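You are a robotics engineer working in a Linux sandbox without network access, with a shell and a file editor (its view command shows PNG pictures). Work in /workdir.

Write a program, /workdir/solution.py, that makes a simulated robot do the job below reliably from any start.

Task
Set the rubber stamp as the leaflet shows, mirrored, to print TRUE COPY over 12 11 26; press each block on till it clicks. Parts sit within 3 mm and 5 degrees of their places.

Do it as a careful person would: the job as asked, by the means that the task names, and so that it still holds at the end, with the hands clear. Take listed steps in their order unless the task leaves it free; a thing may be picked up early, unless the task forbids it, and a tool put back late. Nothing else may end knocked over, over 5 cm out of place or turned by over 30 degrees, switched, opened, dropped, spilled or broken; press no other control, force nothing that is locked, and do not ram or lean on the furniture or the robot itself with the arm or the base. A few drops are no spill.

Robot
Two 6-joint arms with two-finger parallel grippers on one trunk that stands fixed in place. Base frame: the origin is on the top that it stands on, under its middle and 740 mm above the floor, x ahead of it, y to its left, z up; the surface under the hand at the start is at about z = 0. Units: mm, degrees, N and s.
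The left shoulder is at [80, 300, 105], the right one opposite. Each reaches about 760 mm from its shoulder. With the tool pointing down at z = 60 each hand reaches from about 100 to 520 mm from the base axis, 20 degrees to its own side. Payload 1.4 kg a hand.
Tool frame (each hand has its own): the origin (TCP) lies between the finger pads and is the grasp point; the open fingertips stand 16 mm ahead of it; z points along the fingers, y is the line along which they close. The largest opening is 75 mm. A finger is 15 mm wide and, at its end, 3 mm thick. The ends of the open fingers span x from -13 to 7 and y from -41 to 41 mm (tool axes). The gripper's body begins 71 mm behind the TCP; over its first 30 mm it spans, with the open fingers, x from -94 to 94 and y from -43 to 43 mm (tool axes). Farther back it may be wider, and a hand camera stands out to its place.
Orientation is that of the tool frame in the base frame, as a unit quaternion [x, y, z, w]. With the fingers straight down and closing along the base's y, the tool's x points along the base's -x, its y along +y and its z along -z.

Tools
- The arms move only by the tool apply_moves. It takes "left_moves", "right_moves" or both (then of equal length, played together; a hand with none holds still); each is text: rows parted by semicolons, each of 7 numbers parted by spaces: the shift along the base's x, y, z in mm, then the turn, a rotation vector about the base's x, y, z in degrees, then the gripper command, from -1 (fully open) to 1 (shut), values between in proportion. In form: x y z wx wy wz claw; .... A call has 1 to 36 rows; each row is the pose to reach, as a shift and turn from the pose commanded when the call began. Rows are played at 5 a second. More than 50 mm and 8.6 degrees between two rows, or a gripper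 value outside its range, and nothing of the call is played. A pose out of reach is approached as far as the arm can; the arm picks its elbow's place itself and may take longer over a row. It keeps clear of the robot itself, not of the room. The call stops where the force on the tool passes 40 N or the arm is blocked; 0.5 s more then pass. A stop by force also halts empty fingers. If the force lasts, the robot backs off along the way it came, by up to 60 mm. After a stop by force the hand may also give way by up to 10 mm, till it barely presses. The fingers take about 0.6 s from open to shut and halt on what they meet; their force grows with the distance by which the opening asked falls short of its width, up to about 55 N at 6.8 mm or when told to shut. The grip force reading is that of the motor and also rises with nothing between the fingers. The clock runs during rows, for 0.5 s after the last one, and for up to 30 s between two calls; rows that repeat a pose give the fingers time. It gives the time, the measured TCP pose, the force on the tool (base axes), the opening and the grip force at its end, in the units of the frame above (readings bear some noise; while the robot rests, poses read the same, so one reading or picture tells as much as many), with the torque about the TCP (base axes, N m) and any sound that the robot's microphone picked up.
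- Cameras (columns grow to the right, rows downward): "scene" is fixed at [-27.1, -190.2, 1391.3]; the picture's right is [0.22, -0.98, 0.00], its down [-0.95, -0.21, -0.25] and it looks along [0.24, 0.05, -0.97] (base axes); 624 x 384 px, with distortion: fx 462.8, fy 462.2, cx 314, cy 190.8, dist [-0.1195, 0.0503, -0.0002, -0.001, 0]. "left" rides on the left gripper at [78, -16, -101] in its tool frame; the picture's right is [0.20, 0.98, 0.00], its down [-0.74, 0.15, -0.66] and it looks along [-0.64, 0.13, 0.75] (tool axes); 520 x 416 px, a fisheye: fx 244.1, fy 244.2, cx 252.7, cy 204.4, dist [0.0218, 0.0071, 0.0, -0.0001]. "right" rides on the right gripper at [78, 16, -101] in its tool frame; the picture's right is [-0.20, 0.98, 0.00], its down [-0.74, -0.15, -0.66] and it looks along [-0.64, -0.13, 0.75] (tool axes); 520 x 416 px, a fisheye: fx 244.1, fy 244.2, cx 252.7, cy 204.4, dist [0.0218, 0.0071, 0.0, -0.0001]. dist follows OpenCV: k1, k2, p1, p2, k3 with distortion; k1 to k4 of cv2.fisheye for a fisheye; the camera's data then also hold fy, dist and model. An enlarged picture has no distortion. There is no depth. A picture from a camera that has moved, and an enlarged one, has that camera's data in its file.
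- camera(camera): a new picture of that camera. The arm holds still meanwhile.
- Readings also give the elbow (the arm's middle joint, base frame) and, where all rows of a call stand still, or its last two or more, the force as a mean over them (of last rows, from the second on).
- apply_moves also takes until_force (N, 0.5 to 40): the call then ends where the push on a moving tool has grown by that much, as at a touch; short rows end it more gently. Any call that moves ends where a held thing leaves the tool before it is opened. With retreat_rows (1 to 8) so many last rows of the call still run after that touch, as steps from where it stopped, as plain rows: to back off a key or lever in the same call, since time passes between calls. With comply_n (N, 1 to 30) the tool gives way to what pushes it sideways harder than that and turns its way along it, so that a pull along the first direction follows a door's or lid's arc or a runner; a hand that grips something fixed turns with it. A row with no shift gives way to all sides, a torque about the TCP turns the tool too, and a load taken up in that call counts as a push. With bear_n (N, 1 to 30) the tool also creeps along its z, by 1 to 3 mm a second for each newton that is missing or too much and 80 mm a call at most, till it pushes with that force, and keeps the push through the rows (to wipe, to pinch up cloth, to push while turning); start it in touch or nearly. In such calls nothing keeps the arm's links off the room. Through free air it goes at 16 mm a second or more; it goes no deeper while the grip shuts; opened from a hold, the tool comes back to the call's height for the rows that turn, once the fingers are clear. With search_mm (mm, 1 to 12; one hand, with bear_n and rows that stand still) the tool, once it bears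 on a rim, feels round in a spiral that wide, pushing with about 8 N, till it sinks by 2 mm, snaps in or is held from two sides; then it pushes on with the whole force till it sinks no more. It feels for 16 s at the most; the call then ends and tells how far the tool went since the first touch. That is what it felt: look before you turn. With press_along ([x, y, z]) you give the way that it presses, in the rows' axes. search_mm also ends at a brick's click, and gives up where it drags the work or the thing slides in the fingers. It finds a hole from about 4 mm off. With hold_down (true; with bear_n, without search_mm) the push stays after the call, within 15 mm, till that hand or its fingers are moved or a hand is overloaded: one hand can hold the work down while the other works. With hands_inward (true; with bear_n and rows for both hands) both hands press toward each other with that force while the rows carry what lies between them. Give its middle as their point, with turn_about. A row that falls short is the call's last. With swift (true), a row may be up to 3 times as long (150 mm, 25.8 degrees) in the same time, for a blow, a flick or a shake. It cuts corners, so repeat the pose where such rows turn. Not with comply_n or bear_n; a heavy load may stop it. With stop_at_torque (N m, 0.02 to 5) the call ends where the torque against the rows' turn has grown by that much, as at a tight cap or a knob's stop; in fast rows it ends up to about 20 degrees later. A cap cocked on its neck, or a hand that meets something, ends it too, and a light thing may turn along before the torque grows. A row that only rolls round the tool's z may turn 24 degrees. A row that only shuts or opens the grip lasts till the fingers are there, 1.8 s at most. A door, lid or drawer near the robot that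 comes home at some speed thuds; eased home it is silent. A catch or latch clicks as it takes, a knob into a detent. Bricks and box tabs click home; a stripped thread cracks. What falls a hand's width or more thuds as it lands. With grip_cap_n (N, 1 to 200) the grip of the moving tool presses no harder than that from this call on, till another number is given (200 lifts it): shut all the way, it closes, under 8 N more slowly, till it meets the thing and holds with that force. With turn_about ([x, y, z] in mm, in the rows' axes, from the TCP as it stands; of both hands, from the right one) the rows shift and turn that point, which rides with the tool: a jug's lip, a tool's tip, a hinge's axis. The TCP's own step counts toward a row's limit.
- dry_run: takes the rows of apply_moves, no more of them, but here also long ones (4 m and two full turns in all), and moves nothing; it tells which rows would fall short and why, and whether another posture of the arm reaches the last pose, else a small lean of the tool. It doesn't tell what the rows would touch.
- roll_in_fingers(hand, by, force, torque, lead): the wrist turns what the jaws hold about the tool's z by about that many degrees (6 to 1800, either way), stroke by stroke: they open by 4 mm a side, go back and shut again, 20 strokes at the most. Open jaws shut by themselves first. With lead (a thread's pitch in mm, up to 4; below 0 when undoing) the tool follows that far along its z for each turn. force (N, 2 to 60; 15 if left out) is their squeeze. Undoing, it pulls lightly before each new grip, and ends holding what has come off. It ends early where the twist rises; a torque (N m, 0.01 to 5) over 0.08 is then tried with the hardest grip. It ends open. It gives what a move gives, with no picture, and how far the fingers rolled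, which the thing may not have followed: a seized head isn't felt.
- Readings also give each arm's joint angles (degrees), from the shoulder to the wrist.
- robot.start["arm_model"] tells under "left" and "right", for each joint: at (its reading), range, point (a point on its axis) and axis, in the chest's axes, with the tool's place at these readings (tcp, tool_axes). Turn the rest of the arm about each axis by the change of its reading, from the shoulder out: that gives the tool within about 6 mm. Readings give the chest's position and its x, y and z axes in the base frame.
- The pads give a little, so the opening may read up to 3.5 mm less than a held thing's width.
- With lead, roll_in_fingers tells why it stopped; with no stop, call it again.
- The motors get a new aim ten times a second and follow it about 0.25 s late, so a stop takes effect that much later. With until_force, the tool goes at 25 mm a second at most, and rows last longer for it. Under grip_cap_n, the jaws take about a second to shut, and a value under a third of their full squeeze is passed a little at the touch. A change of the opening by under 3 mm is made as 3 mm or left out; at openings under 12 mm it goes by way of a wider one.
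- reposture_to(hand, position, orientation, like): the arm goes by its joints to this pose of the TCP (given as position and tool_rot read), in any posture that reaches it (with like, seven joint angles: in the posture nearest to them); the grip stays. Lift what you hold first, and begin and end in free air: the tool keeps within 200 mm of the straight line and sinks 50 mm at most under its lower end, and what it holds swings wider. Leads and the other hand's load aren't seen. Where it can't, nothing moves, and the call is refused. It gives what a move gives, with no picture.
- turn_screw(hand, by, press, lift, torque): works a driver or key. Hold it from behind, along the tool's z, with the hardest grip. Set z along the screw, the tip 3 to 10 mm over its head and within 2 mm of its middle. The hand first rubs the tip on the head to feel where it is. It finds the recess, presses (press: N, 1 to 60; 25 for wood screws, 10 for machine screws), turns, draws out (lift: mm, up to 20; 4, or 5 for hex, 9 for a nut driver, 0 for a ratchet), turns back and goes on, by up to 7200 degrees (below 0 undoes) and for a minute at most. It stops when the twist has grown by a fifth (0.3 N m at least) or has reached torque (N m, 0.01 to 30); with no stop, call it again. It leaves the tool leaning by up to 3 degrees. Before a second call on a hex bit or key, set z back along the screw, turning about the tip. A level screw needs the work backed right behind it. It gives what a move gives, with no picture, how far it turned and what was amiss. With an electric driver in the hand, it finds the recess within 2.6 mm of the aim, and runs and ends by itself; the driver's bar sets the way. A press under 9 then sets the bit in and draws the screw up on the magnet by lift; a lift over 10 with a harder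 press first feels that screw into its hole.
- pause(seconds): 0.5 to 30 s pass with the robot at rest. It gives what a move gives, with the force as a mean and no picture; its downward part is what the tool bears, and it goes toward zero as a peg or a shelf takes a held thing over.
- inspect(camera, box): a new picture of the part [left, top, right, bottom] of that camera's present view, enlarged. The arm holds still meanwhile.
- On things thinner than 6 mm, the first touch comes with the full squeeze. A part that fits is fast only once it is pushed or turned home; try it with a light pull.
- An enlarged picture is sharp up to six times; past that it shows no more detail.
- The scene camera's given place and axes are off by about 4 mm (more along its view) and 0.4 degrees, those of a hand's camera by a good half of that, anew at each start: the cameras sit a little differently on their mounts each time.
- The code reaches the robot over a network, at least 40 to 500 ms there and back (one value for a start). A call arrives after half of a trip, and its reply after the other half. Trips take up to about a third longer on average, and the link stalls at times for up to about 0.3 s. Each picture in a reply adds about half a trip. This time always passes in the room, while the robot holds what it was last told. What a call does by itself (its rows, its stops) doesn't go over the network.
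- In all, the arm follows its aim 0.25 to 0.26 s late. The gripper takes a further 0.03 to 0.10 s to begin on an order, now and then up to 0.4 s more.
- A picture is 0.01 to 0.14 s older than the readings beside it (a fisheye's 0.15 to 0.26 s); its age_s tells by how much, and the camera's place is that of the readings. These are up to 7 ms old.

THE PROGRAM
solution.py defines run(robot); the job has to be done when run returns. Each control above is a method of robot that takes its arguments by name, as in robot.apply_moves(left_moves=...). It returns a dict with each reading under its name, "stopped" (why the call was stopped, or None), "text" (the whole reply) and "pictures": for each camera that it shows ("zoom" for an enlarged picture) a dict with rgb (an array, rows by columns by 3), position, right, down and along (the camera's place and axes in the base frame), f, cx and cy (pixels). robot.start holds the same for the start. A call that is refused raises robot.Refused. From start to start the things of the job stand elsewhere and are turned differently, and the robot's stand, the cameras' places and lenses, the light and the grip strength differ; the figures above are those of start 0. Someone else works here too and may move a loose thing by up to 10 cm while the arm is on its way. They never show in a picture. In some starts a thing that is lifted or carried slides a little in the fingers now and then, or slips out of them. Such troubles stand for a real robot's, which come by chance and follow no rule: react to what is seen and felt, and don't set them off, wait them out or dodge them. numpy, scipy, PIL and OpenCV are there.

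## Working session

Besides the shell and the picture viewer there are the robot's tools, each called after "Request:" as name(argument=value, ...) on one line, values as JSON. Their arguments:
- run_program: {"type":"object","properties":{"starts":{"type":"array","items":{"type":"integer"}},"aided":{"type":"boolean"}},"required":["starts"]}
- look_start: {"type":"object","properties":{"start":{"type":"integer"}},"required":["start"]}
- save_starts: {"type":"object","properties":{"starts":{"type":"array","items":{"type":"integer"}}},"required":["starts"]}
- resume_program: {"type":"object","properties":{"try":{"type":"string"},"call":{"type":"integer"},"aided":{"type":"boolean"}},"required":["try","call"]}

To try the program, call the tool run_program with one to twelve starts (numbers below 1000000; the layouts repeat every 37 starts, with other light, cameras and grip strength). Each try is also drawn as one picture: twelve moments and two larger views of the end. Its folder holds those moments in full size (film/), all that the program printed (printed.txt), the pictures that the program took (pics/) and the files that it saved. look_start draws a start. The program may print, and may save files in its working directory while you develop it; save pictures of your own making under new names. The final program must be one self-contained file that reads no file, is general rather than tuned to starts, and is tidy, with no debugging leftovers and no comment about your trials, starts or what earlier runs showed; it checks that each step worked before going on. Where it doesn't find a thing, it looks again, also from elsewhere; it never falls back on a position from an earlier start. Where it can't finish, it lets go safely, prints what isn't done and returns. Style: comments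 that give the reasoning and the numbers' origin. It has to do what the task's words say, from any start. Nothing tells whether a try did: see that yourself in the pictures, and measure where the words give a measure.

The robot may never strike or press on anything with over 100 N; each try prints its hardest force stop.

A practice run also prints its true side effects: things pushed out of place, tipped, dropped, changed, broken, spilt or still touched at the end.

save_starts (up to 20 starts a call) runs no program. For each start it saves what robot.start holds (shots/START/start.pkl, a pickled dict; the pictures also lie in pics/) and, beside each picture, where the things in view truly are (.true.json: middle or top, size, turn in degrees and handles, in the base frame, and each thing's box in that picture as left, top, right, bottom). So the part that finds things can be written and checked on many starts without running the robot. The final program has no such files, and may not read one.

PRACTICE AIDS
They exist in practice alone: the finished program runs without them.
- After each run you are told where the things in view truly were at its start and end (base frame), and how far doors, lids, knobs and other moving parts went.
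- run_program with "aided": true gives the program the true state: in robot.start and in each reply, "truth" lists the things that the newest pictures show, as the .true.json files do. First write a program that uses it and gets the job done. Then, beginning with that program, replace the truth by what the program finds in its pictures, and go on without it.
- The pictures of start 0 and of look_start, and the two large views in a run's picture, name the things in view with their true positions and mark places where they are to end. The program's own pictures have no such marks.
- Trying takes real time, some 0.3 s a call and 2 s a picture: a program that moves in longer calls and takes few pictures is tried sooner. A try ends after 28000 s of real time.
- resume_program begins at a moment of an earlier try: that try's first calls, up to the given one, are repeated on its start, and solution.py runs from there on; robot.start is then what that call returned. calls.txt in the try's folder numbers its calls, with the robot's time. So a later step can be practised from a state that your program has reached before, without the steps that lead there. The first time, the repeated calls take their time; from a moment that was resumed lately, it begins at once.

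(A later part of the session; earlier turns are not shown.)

```bash
cd /workdir/dev; ls -la; wc -l p*.py; cat build.sh; cat p1_geom.py p2_vision.py
```

```text
total 168
drwxr-xr-x 2 agent agent  4096 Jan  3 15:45 .
drwxr-xr-x 9 agent agent  4096 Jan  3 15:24 ..
-rw-r--r-- 1 agent agent  4146 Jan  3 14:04 base0.py
-rwxr-xr-x 1 agent agent   378 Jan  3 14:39 build.sh
-rw-r--r-- 1 agent agent  2313 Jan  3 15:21 cal.py
-rw-r--r-- 1 agent agent  1160 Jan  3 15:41 dbg.py
-rw-r--r-- 1 agent agent  1741 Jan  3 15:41 dv.py
-rw-r--r-- 1 agent agent   292 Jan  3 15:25 exp.py
-rw-r--r-- 1 agent agent   716 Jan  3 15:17 fr.py
-rw-r--r-- 1 agent agent   782 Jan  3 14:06 grid.py
-rw-r--r-- 1 agent agent   311 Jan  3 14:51 kall.sh
-rw-r--r-- 1 agent agent  2966 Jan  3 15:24 kin.py
-rw-r--r-- 1 agent agent  1138 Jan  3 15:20 obs.py
-rw-r--r-- 1 agent agent  6412 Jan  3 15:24 p1_geom.py
-rw-r--r-- 1 agent agent 12212 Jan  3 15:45 p2_vision.py
-rw-r--r-- 1 agent agent 14140 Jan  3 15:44 p3_find.py
-rw-r--r-- 1 agent agent  6173 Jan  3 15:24 p4_room.py
-rw-r--r-- 1 agent agent 18120 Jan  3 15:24 p5_arm.py
-rw-r--r-- 1 agent agent 10399 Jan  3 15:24 p6_plan.py
-rw-r--r-- 1 agent agent 18471 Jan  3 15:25 p7_job.py
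-rw-r--r-- 1 agent agent  2046 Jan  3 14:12 pnp.py
-rw-r--r-- 1 agent agent  1071 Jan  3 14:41 replay.py
-rw-r--r-- 1 agent agent  1351 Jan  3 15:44 wrap.py
  172 p1_geom.py
  239 p2_vision.py
  255 p3_find.py
  123 p4_room.py
  359 p5_arm.py
  188 p6_plan.py
  347 p7_job.py
   32 pnp.py
 1715 total
#!/bin/bash
# build.sh dev [extra.py] | build.sh final
cd /workdir/dev
if [ "$1" = final ]; then
  for f in p[0-9]*.py; do cat $f; echo; echo; done | grep -v '#dev$' | sed -e :a -e '/^\n*$/{$d;N;ba' -e '}' > ../solution.py
else
  (for f in p[0-9]*.py $2; do cat $f; echo; echo; done; cat wrap.py) > ../solution.py
fi
python3 -m py_compile ../solution.py && wc -l ../solution.py
"""Sets the rubber stamp: TRUE COPY over 12 11 26, mirrored, in the leaflet's order.

The 14 type blocks lie on their sides. Each is gripped with the hand leaning one way and put down
with the hand leaning the other way, which stands it up. Its glyph is read from above, and when its
turn has come it is gripped again, steered over its stud by the hand camera, and pressed till it
clicks. The arms' readings are several mm and degrees off, so the studs also serve to calibrate them.

Units: mm, degrees, N. Poses are 4 x 4 matrices in the base frame unless a comment says otherwise.
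"""
import itertools
import math

import cv2
import numpy as np
from scipy.optimize import least_squares
from scipy.spatial.transform import Rotation

# ------------------------------------------------------------------------------------------------
# Poses
# ------------------------------------------------------------------------------------------------

UP = np.array([0.0, 0.0, 1.0])
DOWN = np.diag([-1.0, 1.0, -1.0])       # the tool's axes with the fingers straight down


def rot(vector):
    return Rotation.from_rotvec(np.array(vector, float), degrees=True).as_matrix()


def rotvec(R):
    return Rotation.from_matrix(R).as_rotvec(degrees=True)


def spin(axis, angle):
    """Rotation matrices about the x, y or z axis (0, 1, 2) for an array of angles."""
    a = np.radians(angle)
    i, j = (axis + 1) % 3, (axis + 2) % 3
    R = np.zeros(np.shape(a) + (3, 3))
    R[..., axis, axis] = 1
    R[..., i, i] = R[..., j, j] = np.cos(a)
    R[..., j, i] = np.sin(a)
    R[..., i, j] = -np.sin(a)
    return R


def pose(R=np.eye(3), p=(0, 0, 0)):
    p = np.asarray(p, float)
    T = np.zeros(np.broadcast_shapes(R.shape[:-2], p.shape[:-1]) + (4, 4))
    T[..., :3, :3], T[..., :3, 3], T[..., 3, 3] = R, p, 1
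    return T


def flat(x, y, yaw, z=0.0):
    """The pose of a level thing."""
    return pose(spin(2, yaw), np.stack(np.broadcast_arrays(x, y, z), -1))


def yaw_of(T):
    return math.degrees(math.atan2(T[1, 0], T[0, 0]))


def inv(T):
    R = np.swapaxes(T[..., :3, :3], -1, -2)
    return pose(R, -(R @ T[..., :3, 3:])[..., 0])


def place(T, points):
    """Points (n x 3) carried by one pose or by an array of poses."""
    points = np.asarray(points, float)
    if points.ndim == 1:
        return T[..., :3, :3] @ points + T[..., :3, 3]
    return points @ np.swapaxes(T[..., :3, :3], -1, -2) + T[..., None, :3, 3]


def shifted(T, by):
    return pose(T[..., :3, :3], T[..., :3, 3] + by)


def twist(T):
    """Shift and turn of a pose as six numbers; nudge() is the reverse."""
    return np.concatenate([T[..., :3, 3], rotvec(T[..., :3, :3])], -1)


def nudge(d):
    return pose(rot(d[3:]), d[:3])


def apart(A, B):
    """Distance and angle between two poses."""
    return norm(A[:3, 3] - B[:3, 3]), norm(rotvec(A[:3, :3].T @ B[:3, :3]))


def norm(v):
    return np.linalg.norm(v, axis=-1)


def unit(v):
    return v / np.maximum(norm(v), 1e-9)[..., None]


def grid(*axes):
    return np.stack(np.meshgrid(*axes, indexing='ij'), -1).reshape(-1, len(axes)).astype(float)


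# ------------------------------------------------------------------------------------------------
# Kinematics. The lengths and ranges are those of robot.start['arm_model'], written for the right
# arm in closed form; the left arm is its mirror image.
# ------------------------------------------------------------------------------------------------

SIDES = {'right': 1, 'left': -1}
ARM_ROOT = np.array([60.0, -300.0, 105.0])
SHOULDER_OUT, UPPER_ARM, FOREARM, WRIST_DROP, ELBOW_ZERO = 20.0, 264.0, 252.2, 74.0, 103.77
WRIST_TO_TCP = np.array([44.0, 0.0, 166.3])
JOINT_MIN = np.array([-148.0, -88, 16, -88, 2, -118])      # the elbow is straight at 14
JOINT_MAX = np.array([173.0, 118, 175, 88, 178, 118])


def mirror(side, T):
    m = np.array([1, SIDES[side], 1, 1.0])
    return T * m[:, None] * m


def chain(side, q):
    """The tool's pose, and the places of shoulder, elbow, joint 4, wrist and the wrist's motor."""
    q = np.asarray(q, float)
    A = spin(2, q[..., 0])
    shoulder = ARM_ROOT + A[..., 0] * SHOULDER_OUT
    elbow = shoulder + (A @ spin(1, q[..., 1]))[..., 2] * UPPER_ARM
    fourth = elbow + (A @ spin(1, q[..., 1] + q[..., 2] - ELBOW_ZERO))[..., 0] * FOREARM
    B = A @ spin(1, q[..., 1] + q[..., 2] + q[..., 3] - 180)
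    wrist = fourth - B[..., 2] * WRIST_DROP
    R = B @ spin(0, 90 - q[..., 4]) @ DOWN @ spin(2, q[..., 5])
    joints = np.stack([shoulder, elbow, fourth, wrist, wrist + 45 * B[..., 0]], -2)
    return mirror(side, pose(R, wrist + R @ WRIST_TO_TCP)), joints * [1, SIDES[side], 1]


def forward(side, q):
    return chain(side, q)[0]


def inverse(side, T):
    """Joint angles for tool poses (elbow up); NaN where the arm is too short."""
    T = mirror(side, T)
    R = T[..., :3, :3]
    w = T[..., :3, 3] - R @ WRIST_TO_TCP - ARM_ROOT
    q1 = np.degrees(np.arctan2(w[..., 1], w[..., 0]))
    R = spin(2, -q1) @ R
    q5 = 90 - np.degrees(np.arcsin(np.clip(R[..., 1, 2], -1, 1)))
    pitch = np.arctan2(-R[..., 0, 2], -R[..., 2, 2])
    out = norm(w[..., :2]) - SHOULDER_OUT + WRIST_DROP * np.sin(pitch)
    up = w[..., 2] + WRIST_DROP * np.cos(pitch)
    d = np.hypot(out, up)
    d = np.where((d < UPPER_ARM + FOREARM) & (d > 50), d, np.nan)
    q2 = np.degrees(np.arctan2(out, up) - np.arccos((UPPER_ARM ** 2 + d * d - FOREARM ** 2) / (2 * UPPER_ARM * d)))
    q3 = 90 + ELBOW_ZERO - np.degrees(np.arccos((UPPER_ARM ** 2 + FOREARM ** 2 - d * d) / (2 * UPPER_ARM * FOREARM)))
    roll = DOWN @ spin(0, q5 - 90) @ spin(1, -np.degrees(pitch)) @ R
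    q6 = np.degrees(np.arctan2(roll[..., 1, 0], roll[..., 0, 0]))
    return np.stack([q1, q2, q3, np.degrees(pitch) + 180 - q2 - q3, q5, q6], -1)


def joint_room(q):
    """Degrees left to the nearest joint end; far below zero where there is no solution."""
    return np.nan_to_num(np.minimum(q - JOINT_MIN, JOINT_MAX - q), nan=-99.0).min(-1)


def levers(q):
    """For each joint, the level reach of the weight that it bears, in units of 300 mm."""
    q2, q3, q4, q5 = np.moveaxis(np.radians(q[..., 1:5]), -1, 0)
    forearm = FOREARM * np.cos(q2 + q3 - math.radians(ELBOW_ZERO))
    wrist = (WRIST_DROP + 70 * np.sin(q5)) * np.sin(q2 + q3 + q4)
    return np.stack([0 * q2, UPPER_ARM * np.sin(q2) + (2 * forearm + wrist) / 3, forearm + wrist / 2, wrist,
                     70 * np.cos(q5), 0 * q2], -1) / 300
# ------------------------------------------------------------------------------------------------
# The parts, measured in enlarged pictures.
# Block frame: origin in the middle of the cream body, y toward the glyph's head, z out of its face.
# Mount frame: origin in the middle of the black plate's top, y toward the row of letters.
# ------------------------------------------------------------------------------------------------

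BLOCK = np.array([7.5, 9.0, 8.5])       # half sizes of the body
BLOCK_ROUNDING = 0.4
RELIEF = 1.8                            # the red glyph stands this far proud of it
PLATE = np.array([76.0, 34.0])          # half sizes
PLATE_Z = 82.0
STUD = np.array([4.0, 5.0, 3.0])        # half sizes
STUD_ROUNDING = 0.8
CRADLE = np.array([83.0, 40.0])         # half sizes of the wooden stand that holds the mount
BOARD = np.array([99.0, 49.0, 10.0])    # half sizes and height of the board under it
CORNERS = grid([-1, 1], [-1, 1], [-1, 1])

# The leaflet is an A3 sheet that leans back on a stand; its frame lies in the middle of its foot.
SHEET = pose(spin(0, 63), (0, -96, 0))
LEAFLET = np.array([(x, y, z) for x in (-210, 210) for y, z in ((-96, 0), (96, 0), (39, 265))], float)
# Its six drawings: left, right, bottom, top on the sheet, and lightness against the paper's.
DRAWINGS = [(-192, -70, 167, 218, 0.2), (-60, 62, 160, 212, 0.45), (73, 195, 160, 212, 0.45),
            (-195, -73, 30, 85, 0.55), (-62, 60, 45, 100, 0.3), (72, 194, 36, 91, 0.3)]


def arc(x, y, rx, ry, start, end):
    return [(x + rx * math.cos(a), y + ry * math.sin(a)) for a in np.radians(np.linspace(start, end, 14))]


# The glyphs' strokes as they print; on a block they are mirrored.
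STROKE = 2.0
BOWL = [(-4.4, -6.3), (-4.4, 6.3)] + arc(0.9, 2.9, 3.5, 3.4, 90, -90) + [(-4.4, -0.5)]
GLYPHS = {
    'T': [[(-4.7, 6.3), (4.7, 6.3)], [(0, 6.3), (0, -6.3)]],
    'R': [BOWL, [(0, -0.5), (4.4, -6.3)]],
    'U': [[(-4.4, 6.3)] + arc(0, -2, 4.4, 4.3, 180, 360) + [(4.4, 6.3)]],
    'E': [[(4.4, 6.3), (-4.4, 6.3), (-4.4, -6.3), (4.4, -6.3)], [(-4.4, 0), (2.7, 0)]],
    'C': [arc(0, 0, 4.7, 6.3, 45, 315)],
    'O': [arc(0, 0, 4.7, 6.3, 0, 180), arc(0, 0, 4.7, 6.3, 180, 360)],
    'P': [BOWL],
    'Y': [[(-4.7, 6.3), (0, 0), (4.7, 6.3)], [(0, 0), (0, -6.3)]],
    '1': [[(-3, 3.6), (0.5, 6.3), (0.5, -6.3)], [(-3, -6.3), (3.6, -6.3)]],
    '2': [arc(0, 2.7, 4.2, 3.6, 165, -40) + [(-4.4, -6.3), (4.4, -6.3)]],
    '6': [arc(0, -2.5, 4.2, 3.8, 0, 360), [(-4.2, -2.5)] + arc(1, 0, 5.2, 6.3, 180, 65)],
}

# Glyph, stud and leaflet step of each place. Seen from above the text runs from right to left.
PLACES = ([(g, x, 20.0, 0) for g, x in zip('TRUE', (61, 45, 29, 13))]
          + [(g, x, 20.0, 1) for g, x in zip('COPY', (-13, -29, -45, -61))]
          + [(g, x, -20.0, 2) for g, x in zip('121126', (50, 34, 8, -8, -34, -50))])
STUDS = np.array([(x, y, 0.0) for _, x, y, _ in PLACES])


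# ------------------------------------------------------------------------------------------------
# Pictures
# ------------------------------------------------------------------------------------------------

def camera_pose(picture):
    axes = np.array([picture['right'], picture['down'], picture['along']], float).T
    return pose(Rotation.from_matrix(axes).as_matrix(), picture['position'])


def lens_pixels(picture, points):
    """Where points of the camera's frame fall in its whole, distorted picture."""
    points = np.atleast_2d(points)
    r = np.maximum(norm(points[:, :2]), 1e-6)
    k = picture['dist']
    if picture.get('model') == 'fisheye':
        t = np.arctan2(r, points[:, 2])
        bent = t * (1 + k[0] * t ** 2 + k[1] * t ** 4)
    else:
        t = np.minimum(r / np.maximum(points[:, 2], 1e-6), 1.5)
        bent = t * (1 + k[0] * t ** 2 + k[1] * t ** 4)
    return points[:, :2] * (picture['f'] * bent / r)[:, None] + [picture['cx'], picture['cy']]


class View:
    """An enlarged (so undistorted) picture, its camera's pose, and its colours sorted by material."""

    def __init__(self, picture, camera):
        self.camera = camera
        self.f, self.centre = picture['f'], np.array([picture['cx'], picture['cy']])
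        self.rgb = cv2.GaussianBlur(np.asarray(picture['rgb'], np.float32), (0, 0), 0.8)
        self.size = np.array(self.rgb.shape[1::-1])
        red, green, blue = (cv2.GaussianBlur(self.rgb, (0, 0), 0.6)[..., c] + 6 for c in range(3))
        # Log ratios of the channels do not change with the light's strength.
        self.greenness = np.log(green / red)
        self.warmth = np.log(red / blue)
        self.light = green
        self.covered = np.zeros(green.shape, bool)      # pixels known to show the robot
        # The green table is in every picture and serves as the measure for cast and exposure.
        table = self.greenness > 0.15
        self.table_green = np.median(self.greenness[table]) if table.mean() > 0.01 else 0.3
        self.table_light = np.median(green[table]) if table.mean() > 0.01 else 80.0
        self.table = self.greenness > 0.55 * self.table_green
        self.red = self.greenness < -0.6

    @property
    def eye(self):
        return self.camera[:3, 3]

    def pixels(self, points):
        p = (np.asarray(points, float) - self.eye) @ self.camera[:3, :3]
        return p[..., :2] / np.maximum(p[..., 2:], 1e-3) * self.f + self.centre

    def on_level(self, pixels, z):
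        """The points at height z that these pixels show."""
        xy = (np.asarray(pixels, float) - self.centre) / self.f
        rays = np.concatenate([xy, np.ones_like(xy[..., :1])], -1) @ self.camera[:3, :3].T
        return self.eye + rays * ((z - self.eye[2]) / np.minimum(rays[..., 2:], -1e-3))

    def scale(self, point):
        """Pixels to the millimetre at a point."""
        return self.f / max((point - self.eye) @ self.camera[:3, 2], 1.0)

    def inside(self, pixels, border=0):
        return ((pixels >= border) & (pixels <= self.size - 1 - border)).all(-1)

    def sample(self, image, pixels):
        """Values at pixels (any shape x 2), interpolated; zero outside the picture."""
        uv = np.clip(pixels, -9, 9999).astype(np.float32).reshape(-1, 2)
        n = len(uv)
        uv = np.resize(uv, (n // 1024 + 1, 1024, 2))    # remap wants a map of moderate sides
        values = cv2.remap(image.astype(np.float32, copy=False), uv, None, cv2.INTER_LINEAR)
        return values.reshape(-1, *image.shape[2:])[:n].reshape(pixels.shape[:-1] + image.shape[2:])

    def shows(self, points, border=0):
        """Which points are in the picture and not behind the robot."""
        pixels = self.pixels(points)
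        return self.inside(pixels, border) & (self.sample(self.covered, pixels) < 0.5)

    def outline(self, points, grow=0):
        """Mask of the convex outline of some points."""
        mask = np.zeros(self.rgb.shape[:2], np.uint8)
        points = points[(points - self.eye) @ self.camera[:3, 2] > 5]
        if len(points) < 3:
            return mask > 0
        hull = cv2.convexHull(np.clip(self.pixels(points), -2e4, 2e4).astype(np.int32))
        cv2.fillConvexPoly(mask, hull, 1)
        if grow >= 1:
            cv2.polylines(mask, [hull], True, 1, int(2 * grow))
        return mask > 0


def hidden(eye, points, boxes):
    """Which points lie behind one of the boxes (pose, half sizes), seen from the eye."""
    result = np.zeros(len(points), bool)
    for T, half in boxes:
        Ti = inv(T)
        start = place(Ti, eye)
        ray = place(Ti, points) - start
        ray[np.abs(ray) < 1e-9] = 1e-9
        a, b = (-half - start) / ray, (half - start) / ray
        enter, leave = np.minimum(a, b).max(1), np.maximum(a, b).min(1)
        result |= (enter < leave) & (leave > 0) & (enter < 1 - 0.6 / norm(ray))
    return result


def box_edges(half, radius, eye, centre=np.zeros(3), shiny=False):
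    """Sample points on a rounded box's visible edges: place, direction, and a direction to the lighter side.

    The last is zero for edges between two visible faces, where either side may be the lighter.
    Of a shiny box only the top is plain. It is bright as far round as it mirrors what is above it.
    """
    rows = []
    for k, si, sj in itertools.product(range(3), (-1, 1), (-1, 1)):
        along, corner = np.eye(3)[k], np.roll([0.0, si, sj], k)
        middle = centre + corner * (half - radius)
        sight = unit((eye - middle) * (1 - along))
        facing = (unit(eye - middle) * corner)[corner != 0]
        if shiny:
            if corner[2] <= 0:
                continue
            normal = unit(sight + corner * [1, 1, 0])
            lighter = -corner * [1, 1, 0]
        elif facing.max() < 0.03 or 0 <= facing.min() < 0.1:
            continue                    # hidden, or beside a face so foreshortened that its edges run together
        elif facing.min() < 0:
            normal = unit(corner - sight * (corner @ sight))
            lighter = -normal
        else:
            normal, lighter = unit(corner), np.zeros(3)
        for t in np.linspace(-1, 1, int(2 * half[k] / 1.2)) * (half[k] - radius - 0.8):
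            rows.append([middle + radius * normal + t * along, along, lighter])
    return np.array(rows).reshape(-1, 3, 3)


class Fit:
    """A pose found in a picture, the covariance of its twist, and the share of edges that agree."""

    def __init__(self, T, covariance, support, error):
        self.T, self.covariance, self.support, self.error = T, covariance, support, error


def fit_edges(view, T, edges, sigma, reaches=(1.6, 1.0, 0.6, 0.4)):
    """Moves a pose till its edge samples lie on the picture's edges.

    sigma: how well shift and turn are known beforehand, in the thing's own axes.
    reaches: how far (mm) each round looks to both sides of an edge.
    """
    start, prior = T, np.diag(1 / np.square(np.array(sigma, float)))
    scale = view.scale(T[:3, 3])
    edges = edges[view.shows(place(T, edges[:, 0]), 6)]
    if len(edges) < 12:
        return Fit(T, np.linalg.inv(prior), 0.0, 9.0)
    points = edges[:, 0]
    for reach in reaches:
        uv = view.pixels(place(T, points))
        along = unit(view.pixels(place(T, points + 0.1 * edges[:, 1])) - uv)
        across = along[:, ::-1] * [1, -1]
        sense = np.sign(((view.pixels(place(T, points + 0.01 * edges[:, 2])) - uv) * across).sum(1))
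        n = int(max(2, round(reach * scale))) + 2
        steps = np.arange(-n, n + 1.0)
        strip = uv[:, None, None] + steps[:, None, None] * across[:, None, None] \
            + np.array([-1.5, 0, 1.5])[:, None] * along[:, None, None]
        # In red, cream blocks and bright studs both stand out best from table, plate and fingers.
        profile = np.sqrt(view.sample(view.rgb, strip)[..., 0].mean(2))
        slope = profile[:, 2:] - profile[:, :-2]
        slope = np.where(sense[:, None] == 0, np.abs(slope), slope * sense[:, None])
        best = 1 + (slope[:, 1:-1] * (1 - 0.4 * (steps[2:-2] / n) ** 2)).argmax(1)
        left, peak, right = (slope[np.arange(len(best)), best + d] for d in (-1, 0, 1))
        offset = best + 1 - n + np.clip(0.5 * (left - right) / np.minimum(left - 2 * peak + right, -1e-6), -1, 1)
        strength = np.clip((peak - 0.1) / 0.3, 0, 1) * (peak >= np.maximum(left, right))
        found = uv + offset[:, None] * across
        for _ in range(3):
            uv = view.pixels(place(T, points))
            miss = ((found - uv) * across).sum(1)
            J = np.stack([((view.pixels(place(T @ nudge(0.01 * d), points)) - uv) * across).sum(1) / 0.01
                          for d in np.eye(6)], 1)
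            # Neighbouring samples err alike, so each counts as good to 0.3 mm only.
            weight = strength / (1 + (miss / (0.35 * reach * scale + 0.3)) ** 2) ** 2 / (0.3 * scale) ** 2
            information = J.T @ (J * weight[:, None]) + prior
            T = T @ nudge(np.linalg.solve(information, J.T @ (weight * miss) - prior @ twist(inv(start) @ T)))
    miss = np.abs(((found - view.pixels(place(T, points))) * across).sum(1))
    good = (strength > 0.2) & (miss < max(0.25 * scale, 0.9))
    error = np.sqrt(np.mean(miss[good] ** 2)) / scale if good.any() else 9.0
    return Fit(T, np.linalg.inv(information), good.mean(), error)
```

```bash
cd /workdir/dev; cat p3_find.py p4_room.py
```

```text
# ------------------------------------------------------------------------------------------------
# Finding things in pictures
# ------------------------------------------------------------------------------------------------

def best_level_pose(score, middle, spans, steps):
    """Grid search over x, y and yaw, narrowed twice; gives the pose and its score."""
    middle, spans, steps = (np.array(a, float) for a in (middle, spans, steps))
    for _ in range(3):
        trials = middle + grid(*[np.arange(-span, span + 1e-6, step) for span, step in zip(spans, steps)])
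        scores = np.concatenate([score(flat(*part.T)) for part in np.array_split(trials, len(trials) // 5000 + 1)])
        middle, spans, steps = trials[scores.argmax()], steps, steps / 3
    return flat(*middle), scores.max()


def ramp(x, low, high):
    return np.clip((x - low) / (high - low), 0, 1)


def find_mount(views):
    """The mount's rough pose (either way round): a dark plate in a frame of orange wood."""
    plate = grid(np.linspace(-70, 70, 8), [-30, -8, 8, 30], [PLATE_Z])
    wood = np.concatenate([grid([-93, 93], [-42, -14, 14, 42], [8]), grid([-60, 0, 60], [-45, 45], [8]),
                           grid([-82, 82], [-25, 25], [30, 75]), grid([-62, 62], [-40, 40], [30, 65])])
    maps = []
    for view in views:
        orange = ramp(-view.greenness, 0.15, 0.3) * ramp(view.warmth, 0.3, 0.5)
        dark = ramp(-view.light / view.table_light, -1.0, -0.7) * (1 - orange) * ~view.table
        maps.append(np.dstack([dark, orange, np.ones_like(dark)]) * ~view.covered[..., None])

    def score(poses):
        result = 1.0
        for channel, points in enumerate((plate, wood)):
            total = sum(v.sample(m, v.pixels(place(poses, points))).mean(1) for v, m in zip(views, maps))
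            result = result * total[:, channel] / (total[:, 2] + 0.3)
        return result
    foot, best = best_level_pose(score, (380, 0, -90), (300, 360, 90), (12, 12, 12))
    return shifted(foot, PLATE_Z * UP), best


def find_leaflet(views, middle, spans):
    """The leaflet's pose: where the pictures best correlate with its paper, drawings and foot."""
    spots = grid(np.r_[-203, -170, -130, -90, -40, 0, 40, 90, 130, 170, 203],
                 np.r_[8, 20, 55, 75, 115, 148, 178, 200, 232, 268], [0])
    shade = np.ones(len(spots))
    for left, right, bottom, top, lightness in DRAWINGS:
        shade[(spots[:, 0] > left) & (spots[:, 0] < right) & (spots[:, 1] > bottom) & (spots[:, 1] < top)] = lightness
    table = np.concatenate([grid(np.linspace(-200, 200, 11), [-104], [0]), grid([-220, 220], [-100, -90], [0])])
    points = np.concatenate([place(SHEET, spots), table])
    shade = np.r_[shade, np.full(len(table), 0.4)]
    maps = [np.dstack([np.log(cv2.GaussianBlur(v.light, (0, 0), 1.2)), ~v.covered]).astype(np.float32) for v in views]

    def score(poses):
        total, count = 0.0, 0.3 * len(points)
        for view, image in zip(views, maps):
            values = view.sample(image, view.pixels(place(poses, points)))
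            seen = values[..., 1] > 0.99
            n = seen.sum(1)
            a, b = ((x - (x * seen).sum(1, keepdims=True) / np.maximum(n, 1)[:, None]) * seen
                    for x in (values[..., 0], np.log(shade)))
            total = total + n * (a * b).sum(1) / np.sqrt(((a * a).sum(1) + 0.02 * n + 1) * ((b * b).sum(1) + 1))
            count = count + n
        return total / count
    return best_level_pose(score, middle, spans, (12, 12, 4))


def search_studs(view, mount):
    """The empty mount's pose (either way round) from the bright spots on its plate; None if they do not match."""
    scale, top = view.scale(mount[:3, 3]), 2 * STUD[2]
    light = np.log(view.light)
    contrast = cv2.GaussianBlur(light, (0, 0), 2.2 * scale) - cv2.GaussianBlur(light, (0, 0), 5 * scale)
    peaks = (contrast == cv2.dilate(contrast, np.ones((int(7 * scale) | 1,) * 2))) & (contrast > 0.08) & ~view.covered
    peaks &= cv2.blur(view.table.astype(np.float32), (int(14 * scale),) * 2) < 0.2
    pixels = np.argwhere(peaks)[np.argsort(-contrast[peaks]), ::-1].astype(float)
    spots = place(inv(mount), view.on_level(pixels, mount[2, 3] + top)) @ [1, 1j, 0]
    pixels, spots = pixels[np.abs(spots) < 150][:40], spots[np.abs(spots) < 150][:40]
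    studs = STUDS @ [1, 1j, 0]
    # Any two spots may be any two studs that lie far apart. As complex numbers, the ratio is scale and turn.
    i, j, k, m = grid(range(len(spots)), range(len(spots)), range(14), range(14)).astype(int).T
    ratio = (spots[i] - spots[j]) / (studs[k] - studs[m] + 1e-9)
    keep = (k < m) & (np.abs(studs[k] - studs[m]) > 70) & (np.abs(ratio * np.sign(ratio.real) - 1) < 0.35)
    if len(spots) < 8 or not keep.any():
        return None
    laid = spots[i[keep], None] + ratio[keep, None] * (studs - studs[k[keep], None])
    gaps = np.abs(laid[..., None] - spots)
    best, lens = (np.inf, None), np.array([[view.f, 0, view.centre[0]], [0, view.f, view.centre[1]], [0, 0, 1]])
    for trial in np.argsort(np.minimum(gaps.min(2), 6).sum(1))[:30]:
        gap, turned = gaps[trial], ratio[keep][trial].real < 0
        T = inv(view.camera) @ mount @ pose(spin(2, 180 * turned))
        for reach in (6, 4, 2.5):
            near = gap.min(1) < reach
            if near.sum() < 8:
                break
            _, turn, shift = cv2.solvePnP(STUDS[near] + top * UP, pixels[gap.argmin(1)[near]], lens, None,
                                          cv2.Rodrigues(T[:3, :3].copy())[0], T[:3, 3:].copy(), True)
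            T = pose(cv2.Rodrigues(turn)[0], shift[:, 0])
            gap = norm(view.pixels(place(view.camera @ T, STUDS + top * UP))[:, None] - pixels) / scale
        else:
            best = min(best, (np.minimum(gap.min(1), 2.5).sum(), view.camera @ T), key=lambda found: found[0])
    return best[1]


def block_boxes(T):
    """A block's body and its glyph, as boxes."""
    return [(T, BLOCK), (T @ pose(p=(0, 0, BLOCK[2])), np.array([5.8, 7.4, RELIEF]))]


def seat(index):
    """The pose, in the mount's frame, of a block that is home on its stud."""
    return pose(p=STUDS[index] + [0, 0, BLOCK[2]])


def fit_mount(view, mount, filled, sigma, boxes=(), reaches=(2.4, 1.6, 1.0, 0.6, 0.4)):
    """The mount's exact pose, from its free studs and from the blocks that sit on it."""
    eye = place(inv(mount), view.eye)
    boxes = [(inv(mount) @ T, half + 0.7) for T, half in boxes]
    edges = []
    for index, stud in enumerate(STUDS):
        if index in filled:
            edges.append(box_edges(BLOCK, BLOCK_ROUNDING, eye, seat(index)[:3, 3]))
            boxes += block_boxes(seat(index))
        else:
            edges.append(box_edges(STUD, STUD_ROUNDING, eye, stud + [0, 0, STUD[2]], shiny=True))
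    edges = np.concatenate(edges)
    return fit_edges(view, mount, edges[~hidden(eye, edges[:, 0], boxes)], sigma, reaches)


def fit_block(view, T, sigma, reaches=(1.6, 1.0, 0.6, 0.4), boxes=()):
    """A block's exact pose near T. The glyph and the given boxes may hide some of its edges."""
    edges = box_edges(BLOCK, BLOCK_ROUNDING, place(inv(T), view.eye))
    shown = ~hidden(view.eye, place(T, edges[:, 0]), block_boxes(T)[1:] + list(boxes))
    return fit_edges(view, T, edges[shown], sigma, reaches)


def block_mask(view):
    """Pixels that may belong to a block: cream or red, so neither table, wood nor anything dark."""
    cream = (view.greenness > -0.22) & (view.warmth > -0.12) & (view.light > 0.6 * view.table_light)
    return ((cream & ~view.table) | view.red) & ~view.covered


def find_blobs(view, mask, level=0.0):
    """Patches of a block's size that hold a bright face: their places and their pixels."""
    count, labels, stats, middles = cv2.connectedComponentsWithStats(mask.astype(np.uint8), connectivity=4)
    blobs = []
    for k in range(1, count):
        point = view.on_level(middles[k], level + 8)
        ray = point - view.eye
        # A block shows 270 to 480 mm2, by the side it is seen from; the picture's rim stretches it.
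        area = stats[k, cv2.CC_STAT_AREA] / view.scale(point) ** 2 * (unit(ray) @ view.camera[:3, 2])
        if 130 < area < 1000 and stats[k, 2:4].max() < 60 * view.scale(point) and ray[2] < -0.25 * norm(ray):
            pixels = labels == k
            if np.percentile(view.light[pixels], 85) > 1.3 * view.table_light:
                blobs.append((point, pixels))
    return blobs


def face_doubt(view, T, red):
    """How badly the red pixels and the dark socket contradict which way the block faces."""
    scale = view.scale(T[:3, 3])
    facing = unit(place(inv(T), view.eye))[2]
    glyph = view.outline(place(T, CORNERS * [5.8, 7.4, RELIEF / 2] + [0, 0, BLOCK[2] + RELIEF / 2]), 0.5 * scale)
    if facing < 0:
        glyph &= ~view.outline(place(T, CORNERS * (BLOCK - 0.6)))
    doubt = min((red & ~glyph).sum() / scale ** 2 / 10, 1.0)
    if facing > 0.15:
        doubt += 1 - min((red & glyph).sum() / max(0.15 * (glyph & ~view.covered).sum(), 1), 1.0)
    elif facing < -0.15:
        hole, rim = (np.median(view.sample(view.light, view.pixels(place(T, points)))) + 1 for points in (
            grid([-2, 0, 2], [-3, 0, 3], [-BLOCK[2]]), grid([-6, 6], [-7, 0, 7], [-BLOCK[2]])))
        doubt += 0.5 - 0.5 * ramp(math.log(rim / hole), 0.03, 0.2)
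    return doubt


def resting_block(view, pixels, level=0.0):
    """The pose of the block that a patch shows, on whichever face it rests; None if it is none."""
    rows, columns = np.nonzero(pixels)
    spots = np.stack([columns, rows], 1)
    middle = view.on_level(spots.mean(0), level + 8)
    cream = spots[~view.red[rows, columns]]
    if len(cream) < 30:
        return None
    # First the yaw of a like cube, from the outline's reach in 24 directions.
    ways = np.array(arc(0, 0, 1, 1, 0, 166) + arc(0, 0, 1, 1, 180, 346))
    cubes = flat(middle[0], middle[1], np.arange(0.0, 90, 3), level + 8.3)
    miss = (cream @ ways.T).max(0) - (view.pixels(place(cubes, CORNERS * 8.3)) @ ways.T).max(1)
    slide = miss @ np.linalg.pinv(ways).T
    cost = np.abs(miss - slide @ ways.T).mean(1)
    peaks = [k for k in np.argsort(cost) if cost[k] <= min(cost[k - 1], cost[(k + 1) % len(cost)])][:2]
    red = view.red & (cv2.dilate(pixels.astype(np.uint8), np.ones((5, 5))) > 0)
    best, best_score = None, -9.0
    for k, quarter, (axis, rest) in itertools.product(peaks, (0, 90), (
            (0, spin(1, -90)), (1, spin(0, 90)), (2, np.eye(3)))):
        centre = view.on_level(view.pixels(cubes[k, :3, 3]) + slide[k], level + BLOCK[axis])
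        T = pose(cubes[k, :3, :3] @ spin(2, quarter) @ rest, centre)
        sigma = np.r_[np.where(np.arange(3) == axis, 3.0, 5.0), np.where(np.arange(3) == axis, 8.0, 1.5)]
        fit = fit_block(view, fit_block(view, T, sigma, (2.5, 1.6, 1.0)).T, sigma, (0.8, 0.5, 0.4))
        for flip in (np.eye(3), spin(1 if axis == 1 else 0, 180)):
            turned = fit.T @ pose(flip)
            score = fit.support - 2 * fit.error - 0.4 * face_doubt(view, turned, red) \
                - 0.02 * max(abs(turned[2, 3] - level - BLOCK[axis]) - 3, 0)
            if score > best_score:
                best, best_score = Fit(turned, fit.covariance, fit.support, fit.error), score
    return best if best_score > 0.3 else None


def read_glyph(view, T):
    """The glyph on a block that faces the camera, and its pose the right way round; or None."""
    eye = place(inv(T), view.eye)
    if unit(eye)[2] < 0.45:
        return None
    fine, half = 5, 11                  # cells to the mm, and half the side of the patch compared
    across = np.arange(-half * fine, half * fine) / fine
    spots = grid(across, across, [BLOCK[2] + RELIEF])[:, [1, 0, 2]]
    seen = view.sample(ramp(-view.greenness, 0.3, 0.7), view.pixels(place(T, spots))).reshape(len(across), -1)
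    seen = cv2.GaussianBlur(seen, (0, 0), 1.5)
    scores = {}
    for (name, strokes), sense in itertools.product(GLYPHS.items(), (1, -1)):
        drawn = np.zeros(seen.shape, np.uint8)
        for depth in np.linspace(0, RELIEF, 5):     # the raised glyph shows its flanks too
            lines = [((np.array(s) * [-sense, sense] + eye[:2] / eye[2] * depth + half) * fine * 16).astype(np.int32)
                     for s in strokes]
            cv2.polylines(drawn, lines, False, 1, int(STROKE * fine), shift=4)
        drawn = cv2.GaussianBlur(drawn.astype(np.float32), (0, 0), 1.5)[fine:-fine, fine:-fine]
        scores[name, sense] = cv2.matchTemplate(seen, drawn, cv2.TM_CCOEFF_NORMED).max()
    ranked = sorted(scores, key=scores.get, reverse=True)
    (name, sense), rival = ranked[0], next(key for key in ranked[1:] if ranked[0][0] + key[0] != 'OO')
    note('glyph', name, sense, round(scores[name, sense], 3), rival, round(scores[rival], 3)) #dev
    if scores[name, sense] < 0.8 or scores[name, sense] - scores[rival] < 0.02:
        return None
    return name, T if sense == 1 or name == 'O' else T @ pose(spin(2, 180))


def find_fingertip(view, tip, root):
    """The pixel of a dark finger's far end, looked for near the point tip; root lies on the finger."""
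    scale, at = view.scale(tip), view.pixels(tip)
    way = unit(at - view.pixels(root))
    across = np.arange(-9, 9, 0.1) * scale
    patch = at + grid(across, across).reshape(len(across), -1, 2) @ np.array([way, way[::-1] * [1, -1]])
    if not view.inside(patch).all():
        return None
    colour = np.dstack([np.log(view.sample(view.light, patch)), 2 * view.sample(view.greenness, patch)])
    first = colour[:15].reshape(-1, 2)
    finger = np.median(first[np.argsort(first.sum(1))[:len(first) // 8]], 0)
    unlike = np.maximum(colour - finger, 0).sum(2)
    behind = np.median(unlike[-30:])
    _, labels = cv2.connectedComponents((unlike < 0.5 * min(behind, 1.2)).astype(np.uint8))
    row = labels[5][labels[5] > 0]
    if behind < 0.4 or not len(row):
        return None
    rows, columns = np.nonzero(labels == np.bincount(row).argmax())
    end = rows > rows.max() - 15        # the last 1.5 mm
    if rows.max() > len(across) - 10 or not 100 < end.sum() < 700:
        return None
    return patch[rows[end], columns[end]].mean(0)


# ------------------------------------------------------------------------------------------------
# The robot's shape, as balls (x, y, z, radius), and what it may bump into
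# ------------------------------------------------------------------------------------------------

TIP = np.array([-1.0, 0.0, 16.0])       # the middle of the fingers' ends, in the tool's frame
# A finger is a wedge-shaped plate; x, z and half its thickness there, measured in pictures.
FINGER = np.array([(3.5, 14.5, 1.5), (-1, 14.5, 1.5), (-5.5, 14.5, 1.5), (4.5, 8, 2.5), (-3, 8, 2.5),
                   (-10.5, 7, 2.5), (3.5, 0, 3.5), (-6, 0, 3.5), (-15.5, -1.5, 3.5), (0.5, -15, 6.5),
                   (-12, -15, 6.5), (-25, -18, 6.5), (-3, -31, 10), (-21, -32, 10), (-39, -36, 10),
                   (-5, -50, 12), (-32, -52, 12), (-58, -52, 12), (-82, -59, 12)])
# The fingers' rail, the gripper's motor, and the camera on its stalk (right hand).
PALM = np.array([(x, y, -70, 11) for x in (-84, -44, -2) for y in (-33, 0, 33)]
                + [(-44, 0, -100, 32), (-44, 0, -130, 32), (15, 5, -110, 22), (52, 10, -112, 18), (88, 16, -106, 20)])
# Along the chain from shoulder (0) to the wrist's motor (4): place and radius.
LIMBS = np.array([(0, 48), (0.25, 38), (0.5, 38), (0.75, 38), (1, 48), (1.25, 45), (1.5, 36), (1.75, 34),
                  (2, 38), (2.5, 36), (3, 35), (4, 35)])
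# The scene camera's mast, with its foot and its head.
MAST = np.array([(2, 0, z, 52) for z in (8, 40)] + [(8 - 170 * t, 0, 60 + 487 * t, 28) for t in np.linspace(0, 1, 16)]
                + [(-115, y, 665, 70) for y in (-45, 0, 45)])
# The column under each arm, and the thin plate that it stands on (pose, half sizes).
COLUMNS = np.array([(60, y, z, 37) for y in (-300, 300) for z in (8, 35, 62)])
FEET = [(flat(60, y, 0), np.array([36.0, 100.0, 3.0])) for y in (-300, 300)]
WALL = 190.0        # it stands at least this far behind the leaflet's middle


def finger_balls(width):
    x, z, r = FINGER.T
    return np.concatenate([np.stack([x, sense * (width / 2 + r), z, r], 1) for sense in (1, -1)])


def hand_balls(side, width):
    return np.concatenate([finger_balls(width), PALM * [1, SIDES[side], 1, 1]])


def box_distance(points, T, half):
    d = np.abs((points - T[:3, 3]) @ T[:3, :3]) - half
    return norm(np.maximum(d, 0)) + np.minimum(d.max(-1), 0)


def ball_distance(points, centres, radii):
    square = (points ** 2).sum(-1)[..., None] - 2 * points @ centres.T + (centres ** 2).sum(-1)
    return (np.sqrt(np.maximum(square, 0)) - radii).min(-1)


class Block:
    """What is known of a loose block. Till it has been seen from near, only its place counts."""

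    def __init__(self, point):
        self.T = flat(point[0], point[1], 0, point[2])
        self.known = False      # its turn has been measured
        self.glyph = None
        self.failures = 0

    @property
    def at(self):
        return self.T[:3, 3]

    @property
    def upright(self):
        return self.known and self.T[2, 2] > 0.95


class Room:
    """Where things are, and how far a shape stays from them."""

    def __init__(self):
        self.mount = self.leaflet = None
        self.blocks = []
        self.filled = set()     # the places that have their block

    def stand_boxes(self):
        """The board, and the cradle with the mount in it."""
        if self.mount is None:
            return []
        foot = shifted(self.mount, -PLATE_Z * UP)
        return [(foot, BOARD), (foot, np.r_[CRADLE, PLATE_Z])]

    def type_boxes(self):
        """The free studs and the blocks that are set."""
        return [(self.mount @ seat(k), BLOCK + RELIEF * UP) if k in self.filled
                else (self.mount @ pose(p=STUDS[k]), STUD * [1, 1, 2]) for k in range(len(PLACES))]

    def leaflet_distance(self, points):
        x, y, z = np.moveaxis(place(inv(self.leaflet), points), -1, 0)
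        front = (z - 1.963 * (y + 96)) * 0.454      # the sheet rises at 63 degrees
        return np.minimum(np.maximum.reduce([np.abs(x) - 210, front, z - 265, -96 - y]), WALL - y)

    def distance(self, points, without=None, reach=40.0):
        """From each point to the nearest thing, less a margin for the doubt about that thing's place.

        Small things farther off than reach are left out, to save time.
        """
        shape, points = points.shape[:-1], points.reshape(-1, 3)
        fixed = np.concatenate([MAST, COLUMNS])
        d = np.minimum(points[:, 2] - 1, ball_distance(points, fixed[:, :3], fixed[:, 3]) - 5)
        if self.leaflet is not None:
            d = np.minimum(d, self.leaflet_distance(points) - 15)
        boxes = [(*box, 3) for box in self.stand_boxes()] + [(*box, 0) for box in FEET]
        boxes += [(b.T, BLOCK + 1, 2) if b.known else (b.T, np.array([14, 14, 10.0]), 4)
                  for b in self.blocks if b is not without]
        if self.mount is not None:
            boxes += [(*box, 1) for box in self.type_boxes()]
        for T, half, margin in boxes:
            near = np.nonzero(((points - T[:3, 3]) ** 2).sum(1) < (norm(half) + margin + reach) ** 2)[0]
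            d[near] = np.minimum(d[near], box_distance(points[near], T, half) - margin)
        return d.reshape(shape)


def draw_balls(view, centres, radii, grow):
    """Mask of a row of balls, each joined to the next."""
    rims = centres[:, None] + (radii[:, None, None] + grow) * unit(grid(*[[-1, 0, 1]] * 3))
    return np.any([view.outline(rims[k:k + 2].reshape(-1, 3)) for k in range(max(len(rims) - 1, 1))], 0)


def draw_hand(view, side, T, width, grow):
    """Mask of a hand. Its own camera sees only the fingers and their rail."""
    balls = hand_balls(side, width)
    rims = place(T, balls[:, :3])[:, None] + (balls[:, 3, None, None] + grow) * unit(grid(*[[-1, 0, 1]] * 3))
    n = len(FINGER)
    # A finger's outline is hollow, so it is drawn in stretches between its rows of three balls.
    parts = [rims[first + k:first + k + 7 - (k < 12)] for first in (0, n) for k in range(0, 13, 3)]
    parts.append(rims[2 * n:] if norm(view.eye - T[:3, 3]) > 160 else rims[2 * n:2 * n + 9])
    return np.any([view.outline(part.reshape(-1, 3)) for part in parts], 0)
```

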